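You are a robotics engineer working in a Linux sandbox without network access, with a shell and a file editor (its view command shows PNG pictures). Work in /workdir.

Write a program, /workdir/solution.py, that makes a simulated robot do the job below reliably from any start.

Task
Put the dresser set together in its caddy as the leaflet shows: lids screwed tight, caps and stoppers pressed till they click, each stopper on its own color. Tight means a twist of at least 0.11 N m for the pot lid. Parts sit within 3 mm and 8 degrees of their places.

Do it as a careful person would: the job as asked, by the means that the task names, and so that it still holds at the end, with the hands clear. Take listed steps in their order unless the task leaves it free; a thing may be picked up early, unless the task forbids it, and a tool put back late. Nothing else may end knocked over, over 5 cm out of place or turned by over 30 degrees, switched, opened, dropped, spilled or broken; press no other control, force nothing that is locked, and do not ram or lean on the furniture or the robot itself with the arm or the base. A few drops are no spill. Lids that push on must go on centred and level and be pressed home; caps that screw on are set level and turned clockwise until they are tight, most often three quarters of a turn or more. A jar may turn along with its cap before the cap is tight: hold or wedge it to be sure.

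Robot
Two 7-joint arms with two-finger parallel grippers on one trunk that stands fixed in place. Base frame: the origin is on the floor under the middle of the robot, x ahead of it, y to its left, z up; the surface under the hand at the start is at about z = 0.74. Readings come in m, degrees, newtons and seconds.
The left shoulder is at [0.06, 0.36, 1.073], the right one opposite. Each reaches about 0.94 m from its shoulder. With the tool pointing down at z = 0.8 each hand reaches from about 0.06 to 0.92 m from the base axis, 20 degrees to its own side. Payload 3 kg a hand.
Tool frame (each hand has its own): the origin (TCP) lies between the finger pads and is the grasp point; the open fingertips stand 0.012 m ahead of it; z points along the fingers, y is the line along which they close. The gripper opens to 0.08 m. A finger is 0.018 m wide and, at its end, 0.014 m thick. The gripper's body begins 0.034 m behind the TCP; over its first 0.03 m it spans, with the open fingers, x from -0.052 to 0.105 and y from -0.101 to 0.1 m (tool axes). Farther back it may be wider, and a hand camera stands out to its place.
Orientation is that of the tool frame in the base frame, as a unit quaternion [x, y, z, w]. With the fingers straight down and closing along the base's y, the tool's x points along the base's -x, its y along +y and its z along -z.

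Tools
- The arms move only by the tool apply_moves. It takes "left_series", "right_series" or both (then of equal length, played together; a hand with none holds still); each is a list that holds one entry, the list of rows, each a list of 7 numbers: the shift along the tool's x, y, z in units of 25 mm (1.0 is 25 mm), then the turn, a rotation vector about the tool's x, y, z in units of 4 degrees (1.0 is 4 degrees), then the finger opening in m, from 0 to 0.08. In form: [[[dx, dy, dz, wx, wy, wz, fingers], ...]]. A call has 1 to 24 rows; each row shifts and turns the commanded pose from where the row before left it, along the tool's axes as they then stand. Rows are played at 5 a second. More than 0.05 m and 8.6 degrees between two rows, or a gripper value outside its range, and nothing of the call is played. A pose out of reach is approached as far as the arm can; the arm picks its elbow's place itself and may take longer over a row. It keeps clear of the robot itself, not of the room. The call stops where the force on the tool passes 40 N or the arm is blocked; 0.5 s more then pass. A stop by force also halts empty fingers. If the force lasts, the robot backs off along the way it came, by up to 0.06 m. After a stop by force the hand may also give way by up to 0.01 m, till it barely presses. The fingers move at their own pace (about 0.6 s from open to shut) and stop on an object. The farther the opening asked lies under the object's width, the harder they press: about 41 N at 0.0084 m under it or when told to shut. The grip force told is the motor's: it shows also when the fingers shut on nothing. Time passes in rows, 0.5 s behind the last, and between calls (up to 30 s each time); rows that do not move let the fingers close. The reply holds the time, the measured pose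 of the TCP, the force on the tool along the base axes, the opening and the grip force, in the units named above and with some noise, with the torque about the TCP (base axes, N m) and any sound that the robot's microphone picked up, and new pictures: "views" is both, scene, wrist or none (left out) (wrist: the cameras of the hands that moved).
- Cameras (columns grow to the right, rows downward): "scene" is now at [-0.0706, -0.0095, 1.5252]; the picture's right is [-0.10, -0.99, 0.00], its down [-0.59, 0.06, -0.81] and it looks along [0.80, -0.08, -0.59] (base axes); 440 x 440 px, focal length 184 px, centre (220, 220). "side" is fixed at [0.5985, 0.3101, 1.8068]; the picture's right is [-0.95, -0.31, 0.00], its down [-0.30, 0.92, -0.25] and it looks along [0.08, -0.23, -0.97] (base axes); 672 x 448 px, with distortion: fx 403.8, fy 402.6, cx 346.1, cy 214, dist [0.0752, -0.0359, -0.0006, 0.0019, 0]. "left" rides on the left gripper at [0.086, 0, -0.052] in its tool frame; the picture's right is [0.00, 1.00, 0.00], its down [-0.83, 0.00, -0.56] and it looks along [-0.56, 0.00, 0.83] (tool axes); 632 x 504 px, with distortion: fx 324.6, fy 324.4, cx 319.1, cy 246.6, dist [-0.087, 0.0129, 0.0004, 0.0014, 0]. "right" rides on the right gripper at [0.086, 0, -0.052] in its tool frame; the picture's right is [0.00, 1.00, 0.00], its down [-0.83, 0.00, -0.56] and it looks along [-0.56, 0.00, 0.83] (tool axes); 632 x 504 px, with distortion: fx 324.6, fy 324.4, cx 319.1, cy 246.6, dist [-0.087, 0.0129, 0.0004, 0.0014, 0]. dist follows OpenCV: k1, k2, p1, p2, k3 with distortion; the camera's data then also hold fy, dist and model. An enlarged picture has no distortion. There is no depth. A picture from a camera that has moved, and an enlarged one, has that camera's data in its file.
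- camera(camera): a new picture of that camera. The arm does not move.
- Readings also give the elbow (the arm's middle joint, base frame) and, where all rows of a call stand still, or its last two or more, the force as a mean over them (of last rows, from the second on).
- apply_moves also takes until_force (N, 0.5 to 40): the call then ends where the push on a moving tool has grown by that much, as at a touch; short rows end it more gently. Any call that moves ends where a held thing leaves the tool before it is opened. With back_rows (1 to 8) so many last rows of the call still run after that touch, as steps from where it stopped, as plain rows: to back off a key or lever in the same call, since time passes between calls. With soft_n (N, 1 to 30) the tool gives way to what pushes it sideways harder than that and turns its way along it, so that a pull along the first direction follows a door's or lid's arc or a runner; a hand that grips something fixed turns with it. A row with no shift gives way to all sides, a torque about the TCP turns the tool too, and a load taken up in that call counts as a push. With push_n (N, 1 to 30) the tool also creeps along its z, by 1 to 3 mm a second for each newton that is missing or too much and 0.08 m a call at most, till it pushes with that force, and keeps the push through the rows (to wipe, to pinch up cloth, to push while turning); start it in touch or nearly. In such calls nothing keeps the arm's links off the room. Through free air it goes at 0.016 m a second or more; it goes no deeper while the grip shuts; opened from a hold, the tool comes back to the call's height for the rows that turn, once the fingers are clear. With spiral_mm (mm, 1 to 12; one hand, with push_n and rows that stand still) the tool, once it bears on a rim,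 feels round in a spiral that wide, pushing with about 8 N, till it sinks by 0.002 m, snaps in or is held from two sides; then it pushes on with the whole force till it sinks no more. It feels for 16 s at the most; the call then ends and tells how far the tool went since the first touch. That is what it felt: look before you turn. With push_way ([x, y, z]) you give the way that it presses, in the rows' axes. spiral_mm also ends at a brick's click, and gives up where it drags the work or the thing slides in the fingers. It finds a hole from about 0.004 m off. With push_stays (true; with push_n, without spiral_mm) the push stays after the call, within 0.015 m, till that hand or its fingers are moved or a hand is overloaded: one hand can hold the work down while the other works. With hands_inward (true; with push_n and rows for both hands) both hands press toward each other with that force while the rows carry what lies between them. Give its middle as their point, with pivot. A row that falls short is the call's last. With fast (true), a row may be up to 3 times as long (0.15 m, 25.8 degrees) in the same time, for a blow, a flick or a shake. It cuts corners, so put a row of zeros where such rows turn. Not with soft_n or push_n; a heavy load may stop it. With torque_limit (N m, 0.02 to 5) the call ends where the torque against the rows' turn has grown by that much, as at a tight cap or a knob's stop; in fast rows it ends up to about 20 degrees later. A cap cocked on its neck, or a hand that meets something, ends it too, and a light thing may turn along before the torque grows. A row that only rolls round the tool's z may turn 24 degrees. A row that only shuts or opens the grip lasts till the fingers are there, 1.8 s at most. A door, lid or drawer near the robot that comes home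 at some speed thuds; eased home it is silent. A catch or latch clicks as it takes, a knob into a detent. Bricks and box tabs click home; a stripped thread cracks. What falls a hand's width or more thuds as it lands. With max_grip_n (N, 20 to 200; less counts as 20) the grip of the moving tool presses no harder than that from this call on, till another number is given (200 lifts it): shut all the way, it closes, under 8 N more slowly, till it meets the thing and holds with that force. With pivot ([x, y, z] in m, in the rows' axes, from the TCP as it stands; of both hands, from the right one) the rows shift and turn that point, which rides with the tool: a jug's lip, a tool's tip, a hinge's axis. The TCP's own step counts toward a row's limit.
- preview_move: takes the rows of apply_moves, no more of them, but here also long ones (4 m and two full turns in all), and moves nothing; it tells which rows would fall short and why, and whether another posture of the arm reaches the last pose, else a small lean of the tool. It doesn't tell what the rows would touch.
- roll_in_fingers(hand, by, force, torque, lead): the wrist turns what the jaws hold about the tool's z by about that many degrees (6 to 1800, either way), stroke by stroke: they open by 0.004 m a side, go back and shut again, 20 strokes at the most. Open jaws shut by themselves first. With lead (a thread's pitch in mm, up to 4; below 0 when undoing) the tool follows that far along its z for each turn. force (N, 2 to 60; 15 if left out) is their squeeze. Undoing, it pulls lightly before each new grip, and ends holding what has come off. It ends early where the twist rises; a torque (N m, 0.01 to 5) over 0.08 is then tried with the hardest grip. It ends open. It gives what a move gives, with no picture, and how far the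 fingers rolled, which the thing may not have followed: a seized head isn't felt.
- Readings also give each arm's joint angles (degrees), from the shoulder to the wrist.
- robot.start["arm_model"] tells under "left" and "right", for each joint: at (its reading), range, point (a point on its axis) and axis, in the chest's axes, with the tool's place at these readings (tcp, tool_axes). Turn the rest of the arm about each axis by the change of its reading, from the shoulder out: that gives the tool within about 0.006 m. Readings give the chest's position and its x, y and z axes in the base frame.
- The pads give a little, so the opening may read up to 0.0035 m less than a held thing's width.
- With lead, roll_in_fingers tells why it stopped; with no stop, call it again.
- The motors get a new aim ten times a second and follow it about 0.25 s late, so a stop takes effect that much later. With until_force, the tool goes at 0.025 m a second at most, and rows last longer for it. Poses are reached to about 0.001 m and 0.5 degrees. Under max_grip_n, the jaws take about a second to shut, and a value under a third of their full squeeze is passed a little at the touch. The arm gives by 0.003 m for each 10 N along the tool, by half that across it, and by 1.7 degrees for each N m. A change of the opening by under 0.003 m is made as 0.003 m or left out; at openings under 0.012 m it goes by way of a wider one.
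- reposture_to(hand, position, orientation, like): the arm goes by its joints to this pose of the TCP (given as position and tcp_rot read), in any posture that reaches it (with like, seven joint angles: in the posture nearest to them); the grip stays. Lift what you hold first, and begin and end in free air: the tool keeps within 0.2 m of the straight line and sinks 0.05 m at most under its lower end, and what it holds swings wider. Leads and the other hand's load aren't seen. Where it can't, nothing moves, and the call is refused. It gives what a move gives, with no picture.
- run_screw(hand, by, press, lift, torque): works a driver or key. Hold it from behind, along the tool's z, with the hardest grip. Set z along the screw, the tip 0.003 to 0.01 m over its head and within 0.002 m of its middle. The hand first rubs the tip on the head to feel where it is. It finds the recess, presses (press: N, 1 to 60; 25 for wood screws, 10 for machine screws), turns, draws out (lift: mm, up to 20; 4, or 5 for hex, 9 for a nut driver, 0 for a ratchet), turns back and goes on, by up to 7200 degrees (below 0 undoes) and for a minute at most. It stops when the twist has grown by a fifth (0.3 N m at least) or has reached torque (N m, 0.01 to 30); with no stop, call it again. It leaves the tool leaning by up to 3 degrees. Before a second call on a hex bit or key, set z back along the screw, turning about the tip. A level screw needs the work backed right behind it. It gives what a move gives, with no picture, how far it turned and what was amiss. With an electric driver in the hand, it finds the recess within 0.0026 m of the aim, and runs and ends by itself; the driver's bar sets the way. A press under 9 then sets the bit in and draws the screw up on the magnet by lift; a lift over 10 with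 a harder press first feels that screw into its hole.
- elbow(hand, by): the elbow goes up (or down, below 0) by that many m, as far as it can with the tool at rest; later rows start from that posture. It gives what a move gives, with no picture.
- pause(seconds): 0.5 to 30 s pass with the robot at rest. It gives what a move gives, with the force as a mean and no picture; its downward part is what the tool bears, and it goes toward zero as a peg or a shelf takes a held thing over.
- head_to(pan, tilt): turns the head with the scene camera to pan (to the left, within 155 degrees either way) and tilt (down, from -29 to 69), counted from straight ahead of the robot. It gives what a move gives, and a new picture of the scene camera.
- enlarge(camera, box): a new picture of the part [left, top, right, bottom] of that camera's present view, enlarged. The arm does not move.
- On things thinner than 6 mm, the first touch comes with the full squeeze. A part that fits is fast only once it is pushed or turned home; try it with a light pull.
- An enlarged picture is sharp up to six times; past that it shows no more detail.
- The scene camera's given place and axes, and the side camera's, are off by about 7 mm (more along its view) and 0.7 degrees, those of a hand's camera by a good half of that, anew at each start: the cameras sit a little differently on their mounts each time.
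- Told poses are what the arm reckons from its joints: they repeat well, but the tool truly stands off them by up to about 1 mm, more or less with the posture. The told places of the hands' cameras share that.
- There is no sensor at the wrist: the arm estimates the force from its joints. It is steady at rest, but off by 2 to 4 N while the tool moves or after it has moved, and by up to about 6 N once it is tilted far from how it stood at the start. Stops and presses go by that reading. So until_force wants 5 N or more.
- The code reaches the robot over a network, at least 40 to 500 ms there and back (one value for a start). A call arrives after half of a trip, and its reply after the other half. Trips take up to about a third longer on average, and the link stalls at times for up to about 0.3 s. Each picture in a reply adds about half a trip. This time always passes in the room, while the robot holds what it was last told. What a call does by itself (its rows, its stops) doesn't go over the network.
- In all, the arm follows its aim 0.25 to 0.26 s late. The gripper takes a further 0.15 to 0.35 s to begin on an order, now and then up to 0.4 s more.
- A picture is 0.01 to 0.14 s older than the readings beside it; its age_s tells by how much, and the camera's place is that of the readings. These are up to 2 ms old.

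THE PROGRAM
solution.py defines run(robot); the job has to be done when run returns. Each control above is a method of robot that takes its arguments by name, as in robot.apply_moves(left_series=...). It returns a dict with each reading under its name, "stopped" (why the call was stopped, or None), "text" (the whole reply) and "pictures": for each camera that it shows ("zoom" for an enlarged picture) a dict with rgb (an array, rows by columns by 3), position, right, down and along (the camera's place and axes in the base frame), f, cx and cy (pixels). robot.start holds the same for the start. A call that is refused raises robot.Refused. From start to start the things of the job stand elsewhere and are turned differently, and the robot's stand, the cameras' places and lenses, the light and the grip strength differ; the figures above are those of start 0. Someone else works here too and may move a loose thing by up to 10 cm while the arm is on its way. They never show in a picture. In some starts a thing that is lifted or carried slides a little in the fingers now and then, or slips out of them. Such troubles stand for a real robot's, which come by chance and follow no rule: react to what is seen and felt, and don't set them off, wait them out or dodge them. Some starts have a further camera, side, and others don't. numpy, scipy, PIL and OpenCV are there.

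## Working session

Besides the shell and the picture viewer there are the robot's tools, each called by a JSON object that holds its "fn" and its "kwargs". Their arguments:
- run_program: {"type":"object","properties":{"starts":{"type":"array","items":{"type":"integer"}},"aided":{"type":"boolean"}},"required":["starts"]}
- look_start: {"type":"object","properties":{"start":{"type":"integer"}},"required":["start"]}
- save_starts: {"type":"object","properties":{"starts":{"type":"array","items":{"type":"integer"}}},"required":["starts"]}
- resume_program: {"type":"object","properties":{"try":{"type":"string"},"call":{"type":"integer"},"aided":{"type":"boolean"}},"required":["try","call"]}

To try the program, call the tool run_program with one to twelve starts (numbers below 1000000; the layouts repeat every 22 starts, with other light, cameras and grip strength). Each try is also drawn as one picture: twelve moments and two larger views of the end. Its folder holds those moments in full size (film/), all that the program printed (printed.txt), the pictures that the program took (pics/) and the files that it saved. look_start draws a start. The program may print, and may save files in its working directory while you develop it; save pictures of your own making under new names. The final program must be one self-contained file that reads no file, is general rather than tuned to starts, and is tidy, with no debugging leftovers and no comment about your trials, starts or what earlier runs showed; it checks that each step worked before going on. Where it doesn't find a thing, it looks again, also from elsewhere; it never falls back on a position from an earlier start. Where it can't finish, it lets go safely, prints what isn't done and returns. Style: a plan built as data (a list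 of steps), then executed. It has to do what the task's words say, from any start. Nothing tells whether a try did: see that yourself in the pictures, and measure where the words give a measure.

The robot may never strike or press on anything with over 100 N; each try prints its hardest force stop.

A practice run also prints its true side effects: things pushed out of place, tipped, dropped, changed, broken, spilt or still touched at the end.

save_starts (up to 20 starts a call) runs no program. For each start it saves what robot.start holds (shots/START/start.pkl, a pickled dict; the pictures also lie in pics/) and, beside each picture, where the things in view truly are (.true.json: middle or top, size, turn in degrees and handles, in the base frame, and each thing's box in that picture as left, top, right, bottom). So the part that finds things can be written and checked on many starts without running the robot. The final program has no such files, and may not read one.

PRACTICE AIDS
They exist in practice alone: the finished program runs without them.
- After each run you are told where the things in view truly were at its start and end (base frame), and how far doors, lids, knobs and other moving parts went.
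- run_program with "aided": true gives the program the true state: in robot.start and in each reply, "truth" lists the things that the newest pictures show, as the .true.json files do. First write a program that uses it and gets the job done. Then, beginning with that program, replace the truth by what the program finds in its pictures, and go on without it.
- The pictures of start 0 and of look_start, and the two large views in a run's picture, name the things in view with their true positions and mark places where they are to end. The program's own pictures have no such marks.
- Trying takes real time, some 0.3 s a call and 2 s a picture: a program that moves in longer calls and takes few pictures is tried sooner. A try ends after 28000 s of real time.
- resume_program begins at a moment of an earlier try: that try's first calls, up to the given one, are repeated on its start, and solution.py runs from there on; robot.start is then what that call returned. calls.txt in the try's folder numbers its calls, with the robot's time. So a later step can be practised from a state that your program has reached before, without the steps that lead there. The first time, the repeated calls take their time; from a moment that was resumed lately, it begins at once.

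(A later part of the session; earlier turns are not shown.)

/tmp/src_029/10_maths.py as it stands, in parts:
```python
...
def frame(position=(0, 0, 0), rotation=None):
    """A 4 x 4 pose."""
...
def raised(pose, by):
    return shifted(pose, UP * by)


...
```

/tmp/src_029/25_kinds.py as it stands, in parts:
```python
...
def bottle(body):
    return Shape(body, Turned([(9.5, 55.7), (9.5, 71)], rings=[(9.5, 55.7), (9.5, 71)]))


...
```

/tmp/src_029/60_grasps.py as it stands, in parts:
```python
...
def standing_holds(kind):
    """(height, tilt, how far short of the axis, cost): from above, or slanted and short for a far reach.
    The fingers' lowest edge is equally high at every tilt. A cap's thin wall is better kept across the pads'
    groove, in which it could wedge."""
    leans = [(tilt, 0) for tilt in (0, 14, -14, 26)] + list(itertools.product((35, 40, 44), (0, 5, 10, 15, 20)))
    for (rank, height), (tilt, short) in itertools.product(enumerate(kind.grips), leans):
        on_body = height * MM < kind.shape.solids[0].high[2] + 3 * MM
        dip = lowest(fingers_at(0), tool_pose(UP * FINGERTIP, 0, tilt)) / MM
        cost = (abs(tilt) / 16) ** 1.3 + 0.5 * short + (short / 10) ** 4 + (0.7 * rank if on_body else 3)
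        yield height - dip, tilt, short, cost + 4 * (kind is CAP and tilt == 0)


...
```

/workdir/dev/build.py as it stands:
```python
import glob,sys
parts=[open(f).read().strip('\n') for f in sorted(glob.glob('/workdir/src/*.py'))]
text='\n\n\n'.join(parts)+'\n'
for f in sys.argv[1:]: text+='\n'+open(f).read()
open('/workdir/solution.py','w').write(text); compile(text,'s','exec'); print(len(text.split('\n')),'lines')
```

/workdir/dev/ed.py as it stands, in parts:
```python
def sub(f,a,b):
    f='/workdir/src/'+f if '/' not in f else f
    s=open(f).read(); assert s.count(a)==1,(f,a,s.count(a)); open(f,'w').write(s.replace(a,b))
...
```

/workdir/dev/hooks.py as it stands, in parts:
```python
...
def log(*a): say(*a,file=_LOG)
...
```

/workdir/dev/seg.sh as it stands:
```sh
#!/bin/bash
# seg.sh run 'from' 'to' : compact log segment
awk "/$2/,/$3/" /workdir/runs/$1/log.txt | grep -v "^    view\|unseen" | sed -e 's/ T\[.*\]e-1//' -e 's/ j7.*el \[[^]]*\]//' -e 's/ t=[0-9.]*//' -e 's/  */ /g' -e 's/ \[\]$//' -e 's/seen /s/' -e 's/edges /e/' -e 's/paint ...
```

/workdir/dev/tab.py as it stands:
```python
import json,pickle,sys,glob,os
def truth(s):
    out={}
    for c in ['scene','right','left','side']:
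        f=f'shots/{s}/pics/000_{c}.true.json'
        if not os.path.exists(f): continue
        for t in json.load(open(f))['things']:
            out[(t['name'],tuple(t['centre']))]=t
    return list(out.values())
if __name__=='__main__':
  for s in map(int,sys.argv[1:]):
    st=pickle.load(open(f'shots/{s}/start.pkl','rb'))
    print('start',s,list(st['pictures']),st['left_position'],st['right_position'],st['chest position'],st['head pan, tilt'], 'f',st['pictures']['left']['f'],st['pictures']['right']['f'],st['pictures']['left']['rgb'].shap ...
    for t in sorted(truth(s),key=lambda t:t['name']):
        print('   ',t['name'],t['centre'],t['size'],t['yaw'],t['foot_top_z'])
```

```bash
cd /workdir; W=200 dev/seg.sh 029_start40 '===== set green bottle' '===== set blue bottle' | head -90
```

```text
===== set green bottle [99]
 ROUTE green bottle left cost 8.2 h 45 w 50.0 pick (754.4,184.7,785.0|153.3,180.0) place (676.4,154.0,785.0|150.0,180.0) goal (676.4,154.0,740.0|60.0,0.0) last False 0.5s
 [100] right (400.2,-504.7,1003.6|179.9,179.7) F[-0.3 0.2 0.7] g64.1/0.1
 [101] left (754.3,185.1,873.7|153.3,179.8) F[-0.6 1.4 -1.1] g57.8/0.2
 follow green bottle d=[-0.08 0.41 0. ] -> (754.3,185.1,740.0|62.8,0.0) s1.00 e0.96 p0.88
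 [102] left (754.4,185.4,832.0|152.9,179.9) F[-0.7 0.4 1.1] g57.8/0.0
 [103] left (754.2,185.6,831.5|152.9,179.9) F[-0.6 0.5 1. ] g57.8/0.1
 follow green bottle d=[ 0.26 -0.37 0. ] -> (754.5,184.8,740.0|62.3,0.0) s1.00 e0.96 p0.91
 [104] left (754.4,183.7,784.7|152.5,179.8) F[-0.3 1.6 0.5] g57.8/0.1
 [105] left (754.6,183.9,784.9|152.5,179.8) F[-0.1 2. 0.7] g49.9/18.2
 [106] left (754.5,184.0,804.4|152.5,179.8) F[ 1.2 0.7 -2.4] g49.9/18.3
 [107] left (676.4,154.1,814.6|149.9,179.8) F[-0.1 -0.1 0.5] g49.9/18.1
 held d=[ 0.33 -0.25 -0.52] rot=[0.12 0.35 0. ] -> (675.4,154.3,770.2|59.7,0.3) s0.66 e0.93 p0.92 
 [108] left (677.7,153.3,795.4|149.9,179.4) F[-0.5 0.3 0.2] g49.9/17.7
 [109] left (677.2,153.5,794.9|149.9,179.5) F[-0.9 0.1 0. ] g49.9/18.5
 held d=[ 0.6 -0.19 -0.73] rot=[ 0.06 0.46 -0.22] -> (676.4,154.0,750.7|60.0,0.2) s0.72 e0.95 p0.92 
 [110] left (677.7,153.3,784.8|150.2,179.5) F[-1.3 1.2 -0.6] g49.9/18.6 ['stopped in row 8 (left hand): UF']
 LOWERED green bottle d=[ 0.47 -0.45 0.62] F=[-1.3 1.2 -0.6] touch
 [111] left (677.7,153.3,784.8|150.2,179.5) F[-1.4 1.4 -0.3] g58.1/0.1
 [112] left (677.7,153.5,839.5|150.2,179.5) F[-0.5 -0.4 0.2] g58.1/0.0
 [113] left (677.7,153.5,839.4|150.2,179.5) F[-0.6 -0.2 0.6] g0.0/27.7
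 ROUTE green bottle right cost 4.2 h 74 w 19.0 pick (676.4,154.0,813.9|-135.0,166.0) place (803.0,-119.6,822.0|-94.7,166.0) goal (803.0,-119.6,748.1|100.3,0.0) last True 0.0s
 [114] left (399.7,504.7,1002.4|180.0,179.8) F[ 0.5 0.8 -0.8] g0.0/27.4
 [115] right (675.0,154.8,873.3|-135.1,166.2) F[ 0.5 -1.3 0.4] g26.9/0.1
 follow green bottle d=[0.94 0.31 0. ] -> (677.3,154.3,740.0|60.9,0.0) s1.00 e0.95 p0.70
 [116] right (677.4,154.5,832.6|-133.8,166.3) F[-0.5 -1.2 0.1] g26.9/0.0
 [117] right (677.3,154.3,832.3|-133.8,166.3) F[-0.3 -1. -0.1] g26.9/0.0
 follow green bottle d=[-0. 0.55 0. ] -> (677.3,154.9,740.0|60.3,0.0) s1.00 e0.92 p0.75
 [118] right (677.5,154.3,813.3|-134.6,165.7) F[-0.2 -0.6 -0.7] g26.9/0.0
 [119] right (678.0,154.5,813.7|-134.6,165.7) F[ 0.4 -0.2 -0.6] g18.0/18.4
 [120] right (677.4,154.8,833.6|-134.6,165.7) F[-1.1 0.4 -0.2] g18.0/18.5
 [121] right (802.4,-119.6,862.2|-94.8,165.6) F[-0.3 0.8 0.8] g17.3/19.0
 held d=[ 7.23 0.62 -4.62] rot=[-0.45 7.42 0.08] -> (800.4,-132.2,791.5|100.3,7.3) s0.82 e0.61 p0.78 SLID
 follow caddy d=[-0.53 0.15 -0.18] -> (754.8,-41.7,740.0|-79.5,0.0) s0.45 e0.95 p0.87
 [122] right (803.6,-116.0,839.4|-94.5,158.4) F[-0.2 -1. -0.9] g17.3/18.5
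 [123] right (803.6,-116.1,839.9|-94.5,158.4) F[-0.1 -0.6 -0.8] g17.3/18.6
 held d=[ 7.46 0.73 -4.96] rot=[-0.58 6.88 -0.06] -> (803.0,-119.9,768.3|100.5,0.4) s0.83 e0.52 p0.62 SLID
 follow caddy d=[0.17 0.03 0.1 ] -> (755.0,-41.7,740.1|-79.8,0.0) s0.45 e0.97 p0.71
 [124] right (803.7,-116.5,838.6|-94.4,158.4) F[ 0.6 -1. -0.4] g17.3/18.9 ['stopped in row 4 (right hand): UF']
 LOWERED green bottle d=[ 0.72 -0.8 19. ] F=[ 0.6 -1. -0.4] touch
 [125] right (803.8,-115.2,838.2|-94.5,158.3) F[-1.7 0.3 7.8] g17.3/18.9
 [126] right (803.4,-114.8,837.5|-94.4,158.6) F[ 1.6 -0.8 -0.9] g17.3/18.8 ['stopped in row 4 (right hand): UF']
 [127] right (804.7,-115.6,831.9|-98.5,158.8) F[ 0.8 -1.1 0.8] g17.3/18.8 ['the right tool went since the first touch: [0.0012, -0.0005, -0.0057]', 'stopped in row 8 (right hand): it sank and bears ag
 [128] right (804.8,-115.2,831.8|-98.7,158.6) F[ 1.6 -0.4 0.8] g17.3/19.2 ['stopped in row 4 (right hand): UF']
 MISHAP [128] v51 the green bottle stuck on its way down
 [129] right (804.9,-116.0,886.3|-98.5,158.8) F[-0.5 0.6 -1.5] g17.3/18.9
===== set green bottle [129]
 ROUTE green bottle right cost 0.1 h 72 w 17.3 pick (804.9,-116.0,886.3|-98.5,158.8) place (803.2,-115.2,819.6|-94.8,158.8) goal (802.5,-119.5,748.1|100.2,0.0) last True 0.0s
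 [130] right (803.1,-113.9,859.0|-94.8,158.7) F[ 1.3 0. -2. ] g17.3/18.8
 held d=[20.16 0.75 2.55] rot=[ 0.27 13.88 0.01] -> (801.8,-131.6,776.1|99.8,7.0) s0.98 e0.56 p0.78 SLID
 follow caddy d=[ 0.12 -0. 0.08] -> (755.1,-41.7,740.1|-79.8,0.0) s0.40 e0.92 p0.86
 [131] right (803.7,-112.5,853.0|-94.6,152.1) F[0.6 1. 0. ] g17.3/18.5
 [132] right (803.7,-112.6,853.2|-94.5,152.2) F[ 0.6 1.1 -0.3] g17.3/19.0
 held d=[ 12.65 0.73 -10.36] rot=[ 0.16 15.82 -0.3 ] -> (802.2,-121.1,783.8|100.6,2.2) s0.86 e0.60 p0.80 SLID
 follow caddy d=[-0.11 -0.06 -0.03] -> (755.0,-41.8,740.1|-79.8,0.0) s0.39 e0.97 p0.80
 [133] right (804.4,-113.9,837.4|-95.1,149.8) F[ 0.7 -0.1 -1.7] g17.3/19.1
 [134] right (804.5,-114.1,837.5|-95.1,150.0) F[ 0.7 -0.2 -1.8] g17.3/18.6
 held d=[ 12.58 0.82 -10.68] rot=[ 0.16 14.13 -0.33] -> (803.1,-118.9,768.1|100.2,1.8) s0.87 e0.58 p0.71 SLID
 follow caddy d=[ 0.06 0.09 -0.09] -> (755.1,-41.7,740.0|-79.8,0.0) s0.38 e0.96 p0.62
 [135] right (803.9,-112.0,837.8|-95.1,151.4) F[ 1.4 1.2 -1.7] g17.3/18.8
 [136] right (804.3,-112.1,837.4|-95.1,151.4) F[ 1.5 1. -1.7] g17.3/18.8
 held d=[ 12.47 0.84 -11. ] rot=[ 0.2 12.62 -0.35] -> (802.9,-117.8,768.5|100.2,1.8) s0.86 e0.53 p0.72 SLID
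 follow caddy d=[ 0.07 -0.17 -0.05] -> (755.1,-41.8,740.0|-79.8,0.0) s0.39 e0.95 p0.64
 [137] right (804.6,-111.8,834.6|-95.1,151.9) F[ 1.3 1.1 -0.4] g17.3/18.9 ['stopped in row 5 (right hand): UF']
 LOWERED green bottle d=[ 0.65 1.46 17.84] F=[ 1.3 1.1 -0.4] touch
 [138] right (805.0,-111.7,834.6|-95.1,151.8) F[-0.4 1.5 6.5] g17.3/18.7
 [139] right (805.0,-111.9,834.6|-95.1,151.8) F[1.3 0.7 0. ] g17.3/18.9 ['stopped in row 4 (right hand): UF']
 [140] right (801.4,-109.1,834.5|-95.2,152.1) F[ 0. -1.8 1.1] g17.3/18.7 ['the right tool went since the first touch: [-0.0031, 0.0028, 0.0]', 'stopped in row 8 (right hand): the force on the tool pas
 [141] right (801.4,-109.2,834.5|-95.2,152.1) F[ 0.1 -1.6 0.1] g17.3/18.7 ['stopped in row 4 (right hand): UF']
 MISHAP [141] v55 the green bottle stuck on its way down
 [142] right (802.1,-109.1,888.7|-95.2,152.2) F[ 0.2 0.1 -3.3] g17.3/18.8
===== set green bottle [142]
 ROUTE green bottle right cost 0.1 h 69 w 17.3 pick (802.1,-109.1,888.7|-95.2,152.2) place (804.3,-111.8,816.6|-95.1,153.1) goal (802.6,-119.7,748.0|100.2,0.0) last True 0.0s
 [143] right (803.9,-111.6,856.3|-95.1,153.2) F[-1. -1.4 -3. ] g17.3/18.8
 held d=[ 7.28 -1.07 -5.91] rot=[ 0.02 15.89 -0.26] -> (804.2,-114.7,785.5|100.3,3.3) s0.78 e0.53 p0.87 SLID
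 follow caddy d=[-0.06 0.04 -0.03] -> (755.1,-41.8,739.9|-79.8,0.0) s0.42 e0.96 p0.77
 [144] right (801.5,-120.7,839.2|-94.9,150.1) F[ 0.1 0.3 -0.8] g17.3/18.9
 [145] right (801.6,-120.7,839.4|-94.9,150.1) F[ 0.1 0.3 -0.8] g17.3/19.4
 held d=[ 12.17 0.93 -10.72] rot=[ 0.03 12.93 -0.56] -> (800.3,-124.8,770.3|100.5,2.7) s0.84 e0.68 p0.73 SLID
 follow caddy d=[0.14 0.16 0.08] -> (755.2,-41.6,740.0|-79.7,0.0) s0.34 e0.95 p0.72
 [146] right (804.9,-112.9,837.2|-95.1,152.8) F[-0.2 -1.2 -0.9] g17.3/18.9
 [147] right (804.8,-112.2,837.1|-95.0,152.7) F[-0.2 -1. -0.7] g17.3/18.9
 held d=[ 7.07 -1.08 -6.07] rot=[-0.04 14.3 -0.26] -> (805.7,-113.7,766.5|100.2,1.2) s0.78 e0.49 p0.82 SLID
 follow caddy d=[-0.23 -0.09 0.06] -> (755.0,-41.7,740.1|-79.8,0.0) s0.40 e0.96 p0.59
 [148] right (800.8,-119.4,838.8|-94.9,151.4) F[-0.1 -1.7 -1.9] g17.3/18.8
 [149] right (801.1,-119.2,838.7|-95.0,151.5) F[ 0. -1.8 -2. ] g17.3/18.6
 held d=[ 6.17 -1.48 -5.28] rot=[-0.19 15.15 -0.37] -> (802.4,-118.5,767.8|100.3,0.8) s0.78 e0.58 p0.85 SLID
 follow caddy d=[-0.11 -0.03 0.37] -> (754.9,-41.8,740.4|-79.8,0.0) s0.40 e0.93 p0.57
 [150] right (801.5,-120.4,834.2|-94.8,150.9) F[-0.4 -1.7 -0.7] g17.3/18.0 ['stopped in row 6 (right hand): UF']
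 LOWERED green bottle d=[ 1.19 0.5 14.91] F=[-0.4 -1.7 -0.7] touch
```

```bash
cd /workdir; cat > dev/lowered.py <<'E'
import glob,re,sys,collections
st=collections.defaultdict(list)
for f in sorted(glob.glob('/workdir/runs/*/log.txt')):
    run=f.split('/')[-2]
    if int(run[:3])<int(sys.argv[1]): continue
    r=None
    for l in open(f):
        m=re.match(r'  ROUTE (.*?) (left|right) cost ([\d.]+) h (-?\d+) w ([\d.]+) pick \(.*?\) place \(.*?,([\d.]+)\) goal .* last (\w+)',l)
        if m: r=m; fresh=True
        m=re.match(r'  LOWERED (.*) d=\[ *(\S+) +(\S+) +(\S+) *\]',l)
        if m and r and r[7]=='True':
            name=m[1]; kind=name if 'bottle' in name else name.split()[-1]
            st[kind,'neck' if 'bottle' in name and int(r[4])>60 else 'body',int(round((180-float(r[6]))/10)*10)].append((float(m[4]),run))
for k in sorted(st): print(k,len(st[k]),'high:',[(round(a),b[:3]+':'+b[9:]) for a,b in st[k] if a>3])
E
python dev/lowered.py 12
```

```text
('blue bottle', 'body', 10) 8 high: [(13, '018:0')]
('blue bottle', 'body', 20) 1 high: [(14, '018:0')]
('blue bottle', 'body', 30) 18 high: []
('blue bottle', 'body', 40) 3 high: []
('blue bottle', 'neck', 40) 4 high: []
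('cap', 'body', 0) 20 high: [(30, '021:9'), (30, '021:9'), (29, '021:9')]
('cap', 'body', 10) 45 high: []
('cap', 'body', 30) 1 high: [(31, '022:18')]
('cap', 'body', 40) 1 high: [(31, '022:18')]
('green bottle', 'body', 0) 6 high: []
('green bottle', 'body', 10) 17 high: [(13, '020:5'), (14, '028:25')]
('green bottle', 'body', 30) 2 high: [(14, '020:2')]
('green bottle', 'body', 40) 1 high: []
('green bottle', 'neck', 10) 3 high: [(19, '029:40')]
('green bottle', 'neck', 20) 1 high: [(18, '029:40')]
('green bottle', 'neck', 30) 2 high: [(15, '029:40')]
('green bottle', 'neck', 40) 3 high: [(14, '029:37'), (14, '029:37')]
('green bottle', 'neck', 50) 1 high: [(14, '029:37')]
('lid', 'body', 0) 28 high: [(5, '018:0'), (6, '018:0')]
('lid', 'body', 10) 22 high: [(4, '019:2'), (4, '028:28')]
('lid', 'body', 30) 8 high: []
('lid', 'body', 40) 7 high: []
('lid', 'body', 50) 1 high: []
('lipstick', 'body', 0) 54 high: [(16, '020:2'), (15, '020:2'), (15, '020:5'), (16, '020:5'), (15, '022:9'), (14, '028:26'), (14, '029:35')]
('lipstick', 'body', 10) 8 high: [(14, '028:30')]
('pink bottle', 'body', 0) 7 high: [(14, '020:5')]
('pink bottle', 'body', 10) 16 high: [(14, '020:2')]
('pink bottle', 'body', 30) 8 high: []
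('pink bottle', 'neck', 30) 1 high: []
('pot', 'body', 0) 50 high: [(14, '019:2'), (13, '019:2'), (14, '020:2'), (13, '020:2')]
('pot', 'body', 10) 10 high: [(13, '028:24')]
('pot', 'body', 30) 1 high: []
('pot', 'body', 40) 9 high: [(14, '020:5'), (3, '020:5'), (3, '020:5')]
('stopper', 'body', 0) 15 high: []
('stopper', 'body', 10) 52 high: []
('stopper', 'body', 30) 22 high: [(7, '028:26'), (4, '029:39')]
('stopper', 'body', 40) 7 high: []
```

```bash
cd /workdir; cat dev/t_plan.py; ls shots | tr '\n' ' '
```

```text
exec(open('/workdir/dev/lib.py').read())
sys.path.insert(0,'dev')
from tab import truth
def tname(t):
    k={'cream pot':'pot','dresser caddy':'caddy','lipstick cap':'cap','open lipstick':'lipstick','pot lid':'lid','stopper board':'board','bottle stopper':'stopper'}.get(t['name'])
    return k or {0.038:'pink bottle',0.042:'blue bottle',0.05:'green bottle'}.get(t['size'][0])
class R: pass
def make(s):
    r=R(); r.start=pickle.load(open(f'shots/{s}/start.pkl','rb')); b=Bench(r)
    T=truth(s)+(truth(s+22) if s<18 else [])
    P={}
    for t in T: P.setdefault(tname(t),{})[tuple(np.round(t['centre'][:2],2))]=upright(*t['centre'][:2],TABLE,t['yaw'])
    for k,v in P.items():
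        L=sorted(v.values(),key=lambda p:-p[1,3])
        if k in b.things: b.things[k].put(L[0],None)
        if k in('pot','lid'):
            b.things['left '+k].put(L[0],None); b.things['right '+k].put(L[-1],None)
    if b.board.local is None:
        L=sorted(P['stopper'].values(),key=lambda p:-p[1,3]); b.board.put(L[0]@frame((.05,.03,0)),None)
    for n,p in BOARD_PLACES.items(): b.things[n].put(b.board.pose@frame(np.multiply(p,MM)),b.board)
    lf=find_leaflet([h.view() for h in b.hands if abs(h.pose[1,3])<.45],b.caddy.pose)
    if lf is not None: b.things['leaflet'].put(lf,None)
    points=np.vstack([carry(t.pose,t.shape.skin) for t in b.known()]); feet=points[points[:,2]<TABLE+.03,:2]; b.corners=feet.min(0),feet.max(0); b.edge=.53
    return b
SEQ=[(st.part,st.base,np.array(st.place)) for st in PLAN if st.action=='set']
def legs(b,t,tg):
    txt=''
    for leg in range(6):
        r,last=plan_route(b,t,tg)
        if r.hand is None: return txt+' FAIL',None
        tl=[180-lean_of(p@r.grasp.tool) for p in (t.pose,r.goal)]; sp=min(r.hand.linkage.posture(p@r.grasp.tool).spare/1e3 for p in(t.pose,r.goal))
        gp=min(b.room(t).hand_gaps(r.hand,p@r.grasp.tool,r.grasp.width+SPARE_OPENING).min() for p in(t.pose,r.goal))
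        txt+=f" {r.hand.side[0].upper()}{tl[0]:.0f}"+(f">{tl[1]:.0f}" if abs(tl[0]-tl[1])>1 or lean_of(t.pose)>5 else '')+f"{'n' if r.grasp.tool[2,3]>.06 else ''}={r.cost:.0f}"+(f"s{sp*1e3:.0f}" if sp<.015 else '')+(f"g{gp*1e3:.0f}" if gp<.003 else '')+('' if is_upright(r.goal) else f'[{lean_of(r.goal):.0f}]')
        t.put(r.goal,None); r.hand.roll=r.hand.linkage.posture(r.goal@r.grasp.tool).roll
        if last: return txt,r.goal
    return txt+' LOOP',None
if __name__=='__main__':
  rng=np.random.default_rng(int(sys.argv[1])); FALL=float(os.environ.get('FALL',0))
  for s in map(int,sys.argv[1:]):
    b=make(s); t0=time.time(); out=[]
    for n,base,pl in SEQ:
        t=b.things[n]
        if t.local is None: out.append(n+' unknown'); continue
        tg=b.things[base].pose@frame(pl*MM); fell=rng.random()<FALL; t1=time.time()
        if fell:
            for k in range(200):
                p=t.pose[:3,3]+rng.random()*(tg[:3,3]-t.pose[:3,3])+rng.normal(0,.03,3); p[2]=TABLE
                L=list(laid_out(t.kind,p)); P=L[0 if rng.random()<.1 else rng.integers(1,len(L))][0]; P=spun(P,rng.random()*30,p)
                under=[u for u in (b.caddy,b.board) if u.shape.solids[0].distance(carry(inverse(u.pose),p+.01*UP))<-.005]
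                if under: P=raised(P,under[0].shape.solids[0].high[2]+.0005)
                if b.room(t).gaps([(t.shape,P)])[:-1].min()>0 : break
            t.put(P,None)
        txt,goal=legs(b,t,tg)
        t.put(goal if goal is not None else tg,b.things[base])
        if fell: print(s,n,desc(P),under[0].name if under else '',txt,f'{time.time()-t1:.0f}s',flush=True)
        out.append(n[0]+n.split()[1][:3]+txt)
    if not FALL: print(s,f'{time.time()-t0:.0f}s','|'.join(out),flush=True)
0 1 10 11 12 13 14 15 16 17 18 19 2 20 21 22 23 24 25 26 27 28 29 3 30 31 32 33 34 35 36 37 38 39 4 5 6 7 8 9 
```

```bash
cd /workdir; python dev/t_plan.py $(seq 0 21) | sed -e 's/|.sto.*//' | cut -c1-200
```

```text
0 4s lpot L0=5g2|rpot L0=5g2|llid R26=5|rlid R14=3|gbot L14=2|bbot L35n=13s11|pbot L14=2
1 4s lpot L14=6g2|rpot R14=6g2|llid R14=5|rlid R0=2|gbot L0=6 R14=2|bbot L0=8 R26=4|pbot L26=3
2 2s lpot L0=5g2|rpot L14=8g2|llid R14=3|rlid R0=2|gbot L26=5|bbot L26=3|pbot L14=3
3 3s lpot L0=5g2|rpot R0=5g2|llid R40=16s3|rlid R14=2|gbot L0=7 R14=2|bbot L35=7|pbot L26=3
4 2s lpot L14=6g2|rpot L0=5g2|llid R26=6|rlid R0=2|gbot L35n=11|bbot L35n=11|pbot L14=1
5 2s lpot L14=5g2|rpot L26=7g2|llid R14=3|rlid R14=2|gbot L0=6 R14=2|bbot L26=3|pbot L0=0
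6 2s lpot L0=5g2|rpot R0=5g2|llid R14=3|rlid R0=2|gbot L14=10 R14=2|bbot L14=1|pbot L0=0
7 2s lpot L0=5g2|rpot R14=6g2|llid R35=15s7|rlid R0=2|gbot L0=6 R14=1|bbot L14=2|pbot L0=0
8 3s lpot L0=6g2|rpot R0=5g2|llid R14=5|rlid R14=3|gbot L0=5 R14=1|bbot L26=3|pbot L26n=5
9 2s lpot L0=5g2|rpot R26=8g2|llid R0=2|rlid R0=2|gbot L35n=14 R14=2|bbot L26=3|pbot L14=2
10 2s lpot L14=6g2|rpot L0=5g2|llid R26=4|rlid R14=3|gbot L0=4 R0=0|bbot L14=2|pbot L14=1
11 2s lpot L0=5g2|rpot R14=6g2|llid R0=2|rlid R0=2|gbot L26=9 R14=1|bbot L26=3|pbot L14=1
12 2s lpot L0=6g2|rpot L0=9 R0=5g2|llid R35=5|rlid R0=2|gbot L44n=22s3 R14=1|bbot L40=12s6|pbot L14=1
13 3s lpot L14=6g2|rpot R0=5g2|llid R26=5|rlid R14=2|gbot L0=6 R14=1|bbot L35=8|pbot L26=3
14 2s lpot L0=5g2|rpot R0=5g2|llid R26=4|rlid R35=8|gbot L14=2|bbot L14=1|pbot L14=2
15 3s lpot L0=5g2|rpot R14=6g2|llid R26=6|rlid R0=2|gbot L40n=20s4 R0=1|bbot L14=2|pbot L14=2
16 2s lpot L0=5g2|rpot R14=6g2|llid R14=4|rlid R14=3|gbot L26n=7|bbot L35n=10|pbot L0=1
17 2s lpot L0=5g2|rpot L14=7g2|llid R14=3|rlid R0=2|gbot L0=4 R0=0|bbot L35n=11|pbot L26=3
18 2s lpot L0=5g2|rpot R35=8g2|llid R14=3|rlid R0=2|gbot L0=8 R14n=4|bbot L26=3|pbot L14=2
19 2s lpot L0=5g2|rpot L0=9 R0=5g2|llid R0=2|rlid R0=1|gbot L26=8 R14=1|bbot L26=2|pbot L14=2
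20 2s lpot L0=5g2|rpot R0=5g2|llid R26=4|rlid R14=2|gbot L0=5 R14=1|bbot L26=2|pbot L0=0
21 2s lpot L0=5g2|rpot L14=8g2|llid R14=3|rlid R35=9|gbot L26n=8|bbot L14=1|pbot L14=2
```

```bash
cd /workdir; cat > /tmp/e.py <<'E'
exec(open('/workdir/dev/ed.py').read())
sub('60_grasps.py','''        cost = (abs(tilt) / 16) ** 1.3 + 0.5 * short + (short / 10) ** 4 + (0.7 * rank if on_body else 3)
''','''        by_neck = 8 if kind.period else 3
        cost = (abs(tilt) / 16) ** 1.3 + 0.5 * short + (short / 10) ** 4 + (0.7 * rank if on_body else by_neck)
''')
sub('60_grasps.py','''    The fingers' lowest edge is equally high at every tilt. A cap's thin wall is better kept across the pads'
    groove, in which it could wedge."""''','''    The fingers' lowest edge is equally high at every tilt. A hold by the neck doesn't square a boxy bottle.
    A cap's thin wall is better kept across the pads' groove, in which it could wedge."""''')
E
python /tmp/e.py; python dev/t_plan.py $(seq 0 21) | sed -e 's/|.sto.*//' -e 's/lpot.*|gbot/gbot/' | cut -c1-200
```

```text
0 3s gbot L14=2|bbot L35n=13s11|pbot L14=2
1 3s gbot L0=6 R14=2|bbot L0=8 R26=4|pbot L26=3
2 2s gbot L26=5|bbot L26=3|pbot L14=3
3 3s gbot L0=7 R14=2|bbot L35=7|pbot L26=3
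4 2s gbot L35n=19 R0=0|bbot L35n=11|pbot L14=1
5 2s gbot L0=6 R14=2|bbot L26=3|pbot L0=0
6 2s gbot L14=10 R14=2|bbot L14=1|pbot L0=0
7 2s gbot L0=6 R14=1|bbot L14=2|pbot L0=0
8 3s gbot L0=5 R14=1|bbot L26=3|pbot L26n=15
9 2s gbot L35n=19 R14=2|bbot L26=3|pbot L14=2
10 2s gbot L0=4 R0=0|bbot L14=2|pbot L14=1
11 2s gbot L26=9 R14=1|bbot L26=3|pbot L14=1
12 2s gbot L40=26s5 R14=1|bbot L40=12s6|pbot L14=1
13 3s gbot L0=6 R14=1|bbot L35=8|pbot L26=3
14 2s gbot L14=2|bbot L14=1|pbot L14=2
15 3s gbot L40=23s7 R0=1|bbot L14=2|pbot L14=2
16 2s gbot L26=10s7|bbot L35n=10|pbot L0=1
17 2s gbot L0=4 R0=0|bbot L35n=11|pbot L26=3
18 2s gbot L0=9 R14=4s14|bbot L26=3|pbot L14=2
19 2s gbot L26=8 R14=1|bbot L26=2|pbot L14=2
20 2s gbot L0=5 R14=1|bbot L26=2|pbot L0=0
21 2s gbot L0=9 L26=5|bbot L14=1|pbot L14=2
```

```bash
cd /workdir; sed -n 27,33p runs/029_start41/calls.txt | cut -c1-400; grep -l "passed its limit" runs/*/log.txt; grep -h "passed its limit" runs/*/log.txt | cut -c1-130
```

```text
27 85.0 s apply_moves
28 86.8 s apply_moves
29 87.7 s apply_moves
30 91.4 s apply_moves
31 93.0 s apply_moves
32 94.7 s apply_moves
33 95.7 s apply_moves
runs/028_start31/log.txt
runs/029_start40/log.txt
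runs/029_start41/log.txt
    [30] t=93.0 left (717.0,50.5,776.0|-161.8,179.7) F[ 0.4 -0.5  1.8] T[ 0.7  0.2 -1.4]e-1 g43.8/16.9 j7 57.1 el [ 36.    28.78 1
    [140] t=467.1 right (801.4,-109.1,834.5|-95.2,152.1) F[ 0.  -1.8  1.1] T[ 0.6 -1.6  0.4]e-1 g17.3/18.7 j7 -75.2 el [ 37.5  -36
    [30] t=91.4 left (700.2,34.8,776.2|112.2,179.6) F[-1.   0.   1.5] T[ 0.6 -0.2  0.9]e-1 g43.9/18.9 j7 -18.9 el [ 37.19  32.31 1
```

```bash
cd /workdir; cat > dev/x_lower.py <<'E'
def run(robot):
    rng=np.random.default_rng(0)
    def pose(r): return frame(r['left_position'],Rotation.from_quat(r['left_tcp_rot']).as_matrix())
    r=robot.start; P=pose(r); z0=P[2,3]
    def go(r,dz,step,**k):
        Q=pose(r); G=raised(P,dz); n=min(24,int(np.ceil(abs(G[2,3]-Q[2,3])/step))); d=Q[:3,:3].T@(G[:3,3]-Q[:3,3])/n/0.025
        return robot.apply_moves(left_series=[[[*map(float,d),0,0,0,0.0]]*n],**k)
    for step in (0.002,0.001):
        out=[]
        for i in range(14):
            r=go(r,-0.0225-rng.random()*.001,step,until_force=6)
            out.append(('HARD' if 'limit' in (r['stopped'] or '') else 'uf' if r['stopped'] else '-')+f" {r['left_position'][2]*1e3:.1f}")
            r=go(r,-0.004-rng.random()*.002,0.004)
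        print(step,out)
E
python dev/build.py dev/x_lower.py
```

```text
1918 lines
```

{"fn": "resume_program", "kwargs": {"try": "029_start41", "call": 29, "aided": true}}

```text
start 41: the program ran to its end; ended at 230 s after 56 calls; force stops 1, the hardest at 40 N; side effects: ds pot0 is still touched; picture: runs/030_start41/film.png
truly, at the start (base frame, m): dresser caddy middle [0.768, -0.036, 0.764], turned -67.0 degrees; scent bottle middle [0.881, 0.331, 0.775], turned -95.0 degrees; scent bottle middle [0.875, 0.42, 0.775], turned -100.0 degrees; scent bottle middle [0.877, 0.191, 0.775], turned -76.0 degrees; cream pot middle [0.8, 0.176, 0.76], turned -124.0 degrees; open lipstick middle [0.676, -0.252, 0.773], turned -62.0 degrees; cream pot middle [0.754, 0.301, 0.76], turned -128.0 degrees; open lipstick middle [0.696, -0.291, 0.773], turned -62.0 degrees; bottle stopper middle [0.676, -0.383, 0.765], turned -62.0 degrees; bottle stopper middle [0.63, -0.294, 0.765], turned -62.0 degrees; bottle stopper middle [0.653, -0.339, 0.765], turned -62.0 degrees; pot lid middle [0.817, -0.246, 0.748], turned -115.0 degrees; lipstick cap middle [0.716, -0.33, 0.763], turned -62.0 degrees; pot lid middle [0.811, -0.376, 0.748], turned -102.0 degrees; lipstick cap middle [0.737, -0.369, 0.763], turned -62.0 degrees; stopper board middle [0.68, -0.325, 0.748], turned -62.0 degrees
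truly, at the end (base frame, m): dresser caddy middle [0.769, -0.036, 0.764], turned -68.0 degrees; scent bottle middle [0.881, 0.331, 0.775], turned -95.0 degrees; scent bottle middle [0.875, 0.42, 0.775], turned -100.0 degrees; scent bottle middle [0.877, 0.191, 0.775], turned -76.0 degrees; cream pot middle [0.7, 0.036, 0.783], turned -158.0 degrees; open lipstick middle [0.676, -0.252, 0.773], turned -62.0 degrees; cream pot middle [0.754, 0.301, 0.76], turned -128.0 degrees; open lipstick middle [0.696, -0.291, 0.773], turned -62.0 degrees; bottle stopper middle [0.676, -0.383, 0.765], turned -62.0 degrees; bottle stopper middle [0.63, -0.294, 0.765], turned -62.0 degrees; bottle stopper middle [0.653, -0.339, 0.765], turned -62.0 degrees; pot lid middle [0.817, -0.246, 0.748], turned -115.0 degrees; lipstick cap middle [0.716, -0.33, 0.763], turned -62.0 degrees; pot lid middle [0.811, -0.376, 0.748], turned -102.0 degrees; lipstick cap middle [0.737, -0.369, 0.763], turned -62.0 degrees; dresser set leaflet middle [1.052, -0.015, 0.873], turned -99.0 degrees
0.002 ['uf 775.0', 'uf 775.2', 'uf 774.9', 'uf 774.9', 'uf 775.1', 'uf 775.1', 'uf 775.2', 'uf 775.2', 'uf 775.2', 'uf 776.2', 'uf 775.1', 'uf 775.1', 'uf 775.0', 'uf 775.0']
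0.001 ['uf 775.3', 'uf 775.2', 'uf 775.2', 'uf 775.1', 'uf 775.1', 'uf 775.1', 'uf 775.0', 'uf 775.2', 'uf 774.9', 'uf 776.3', 'uf 775.2', 'uf 775.3', 'uf 775.0', 'uf 775.1']
```

```bash
cd /workdir; python dev/build.py dev/hooks.py; rm -rf /tmp/src_031; cp -r src /tmp/src_031
```

```text
2011 lines
```

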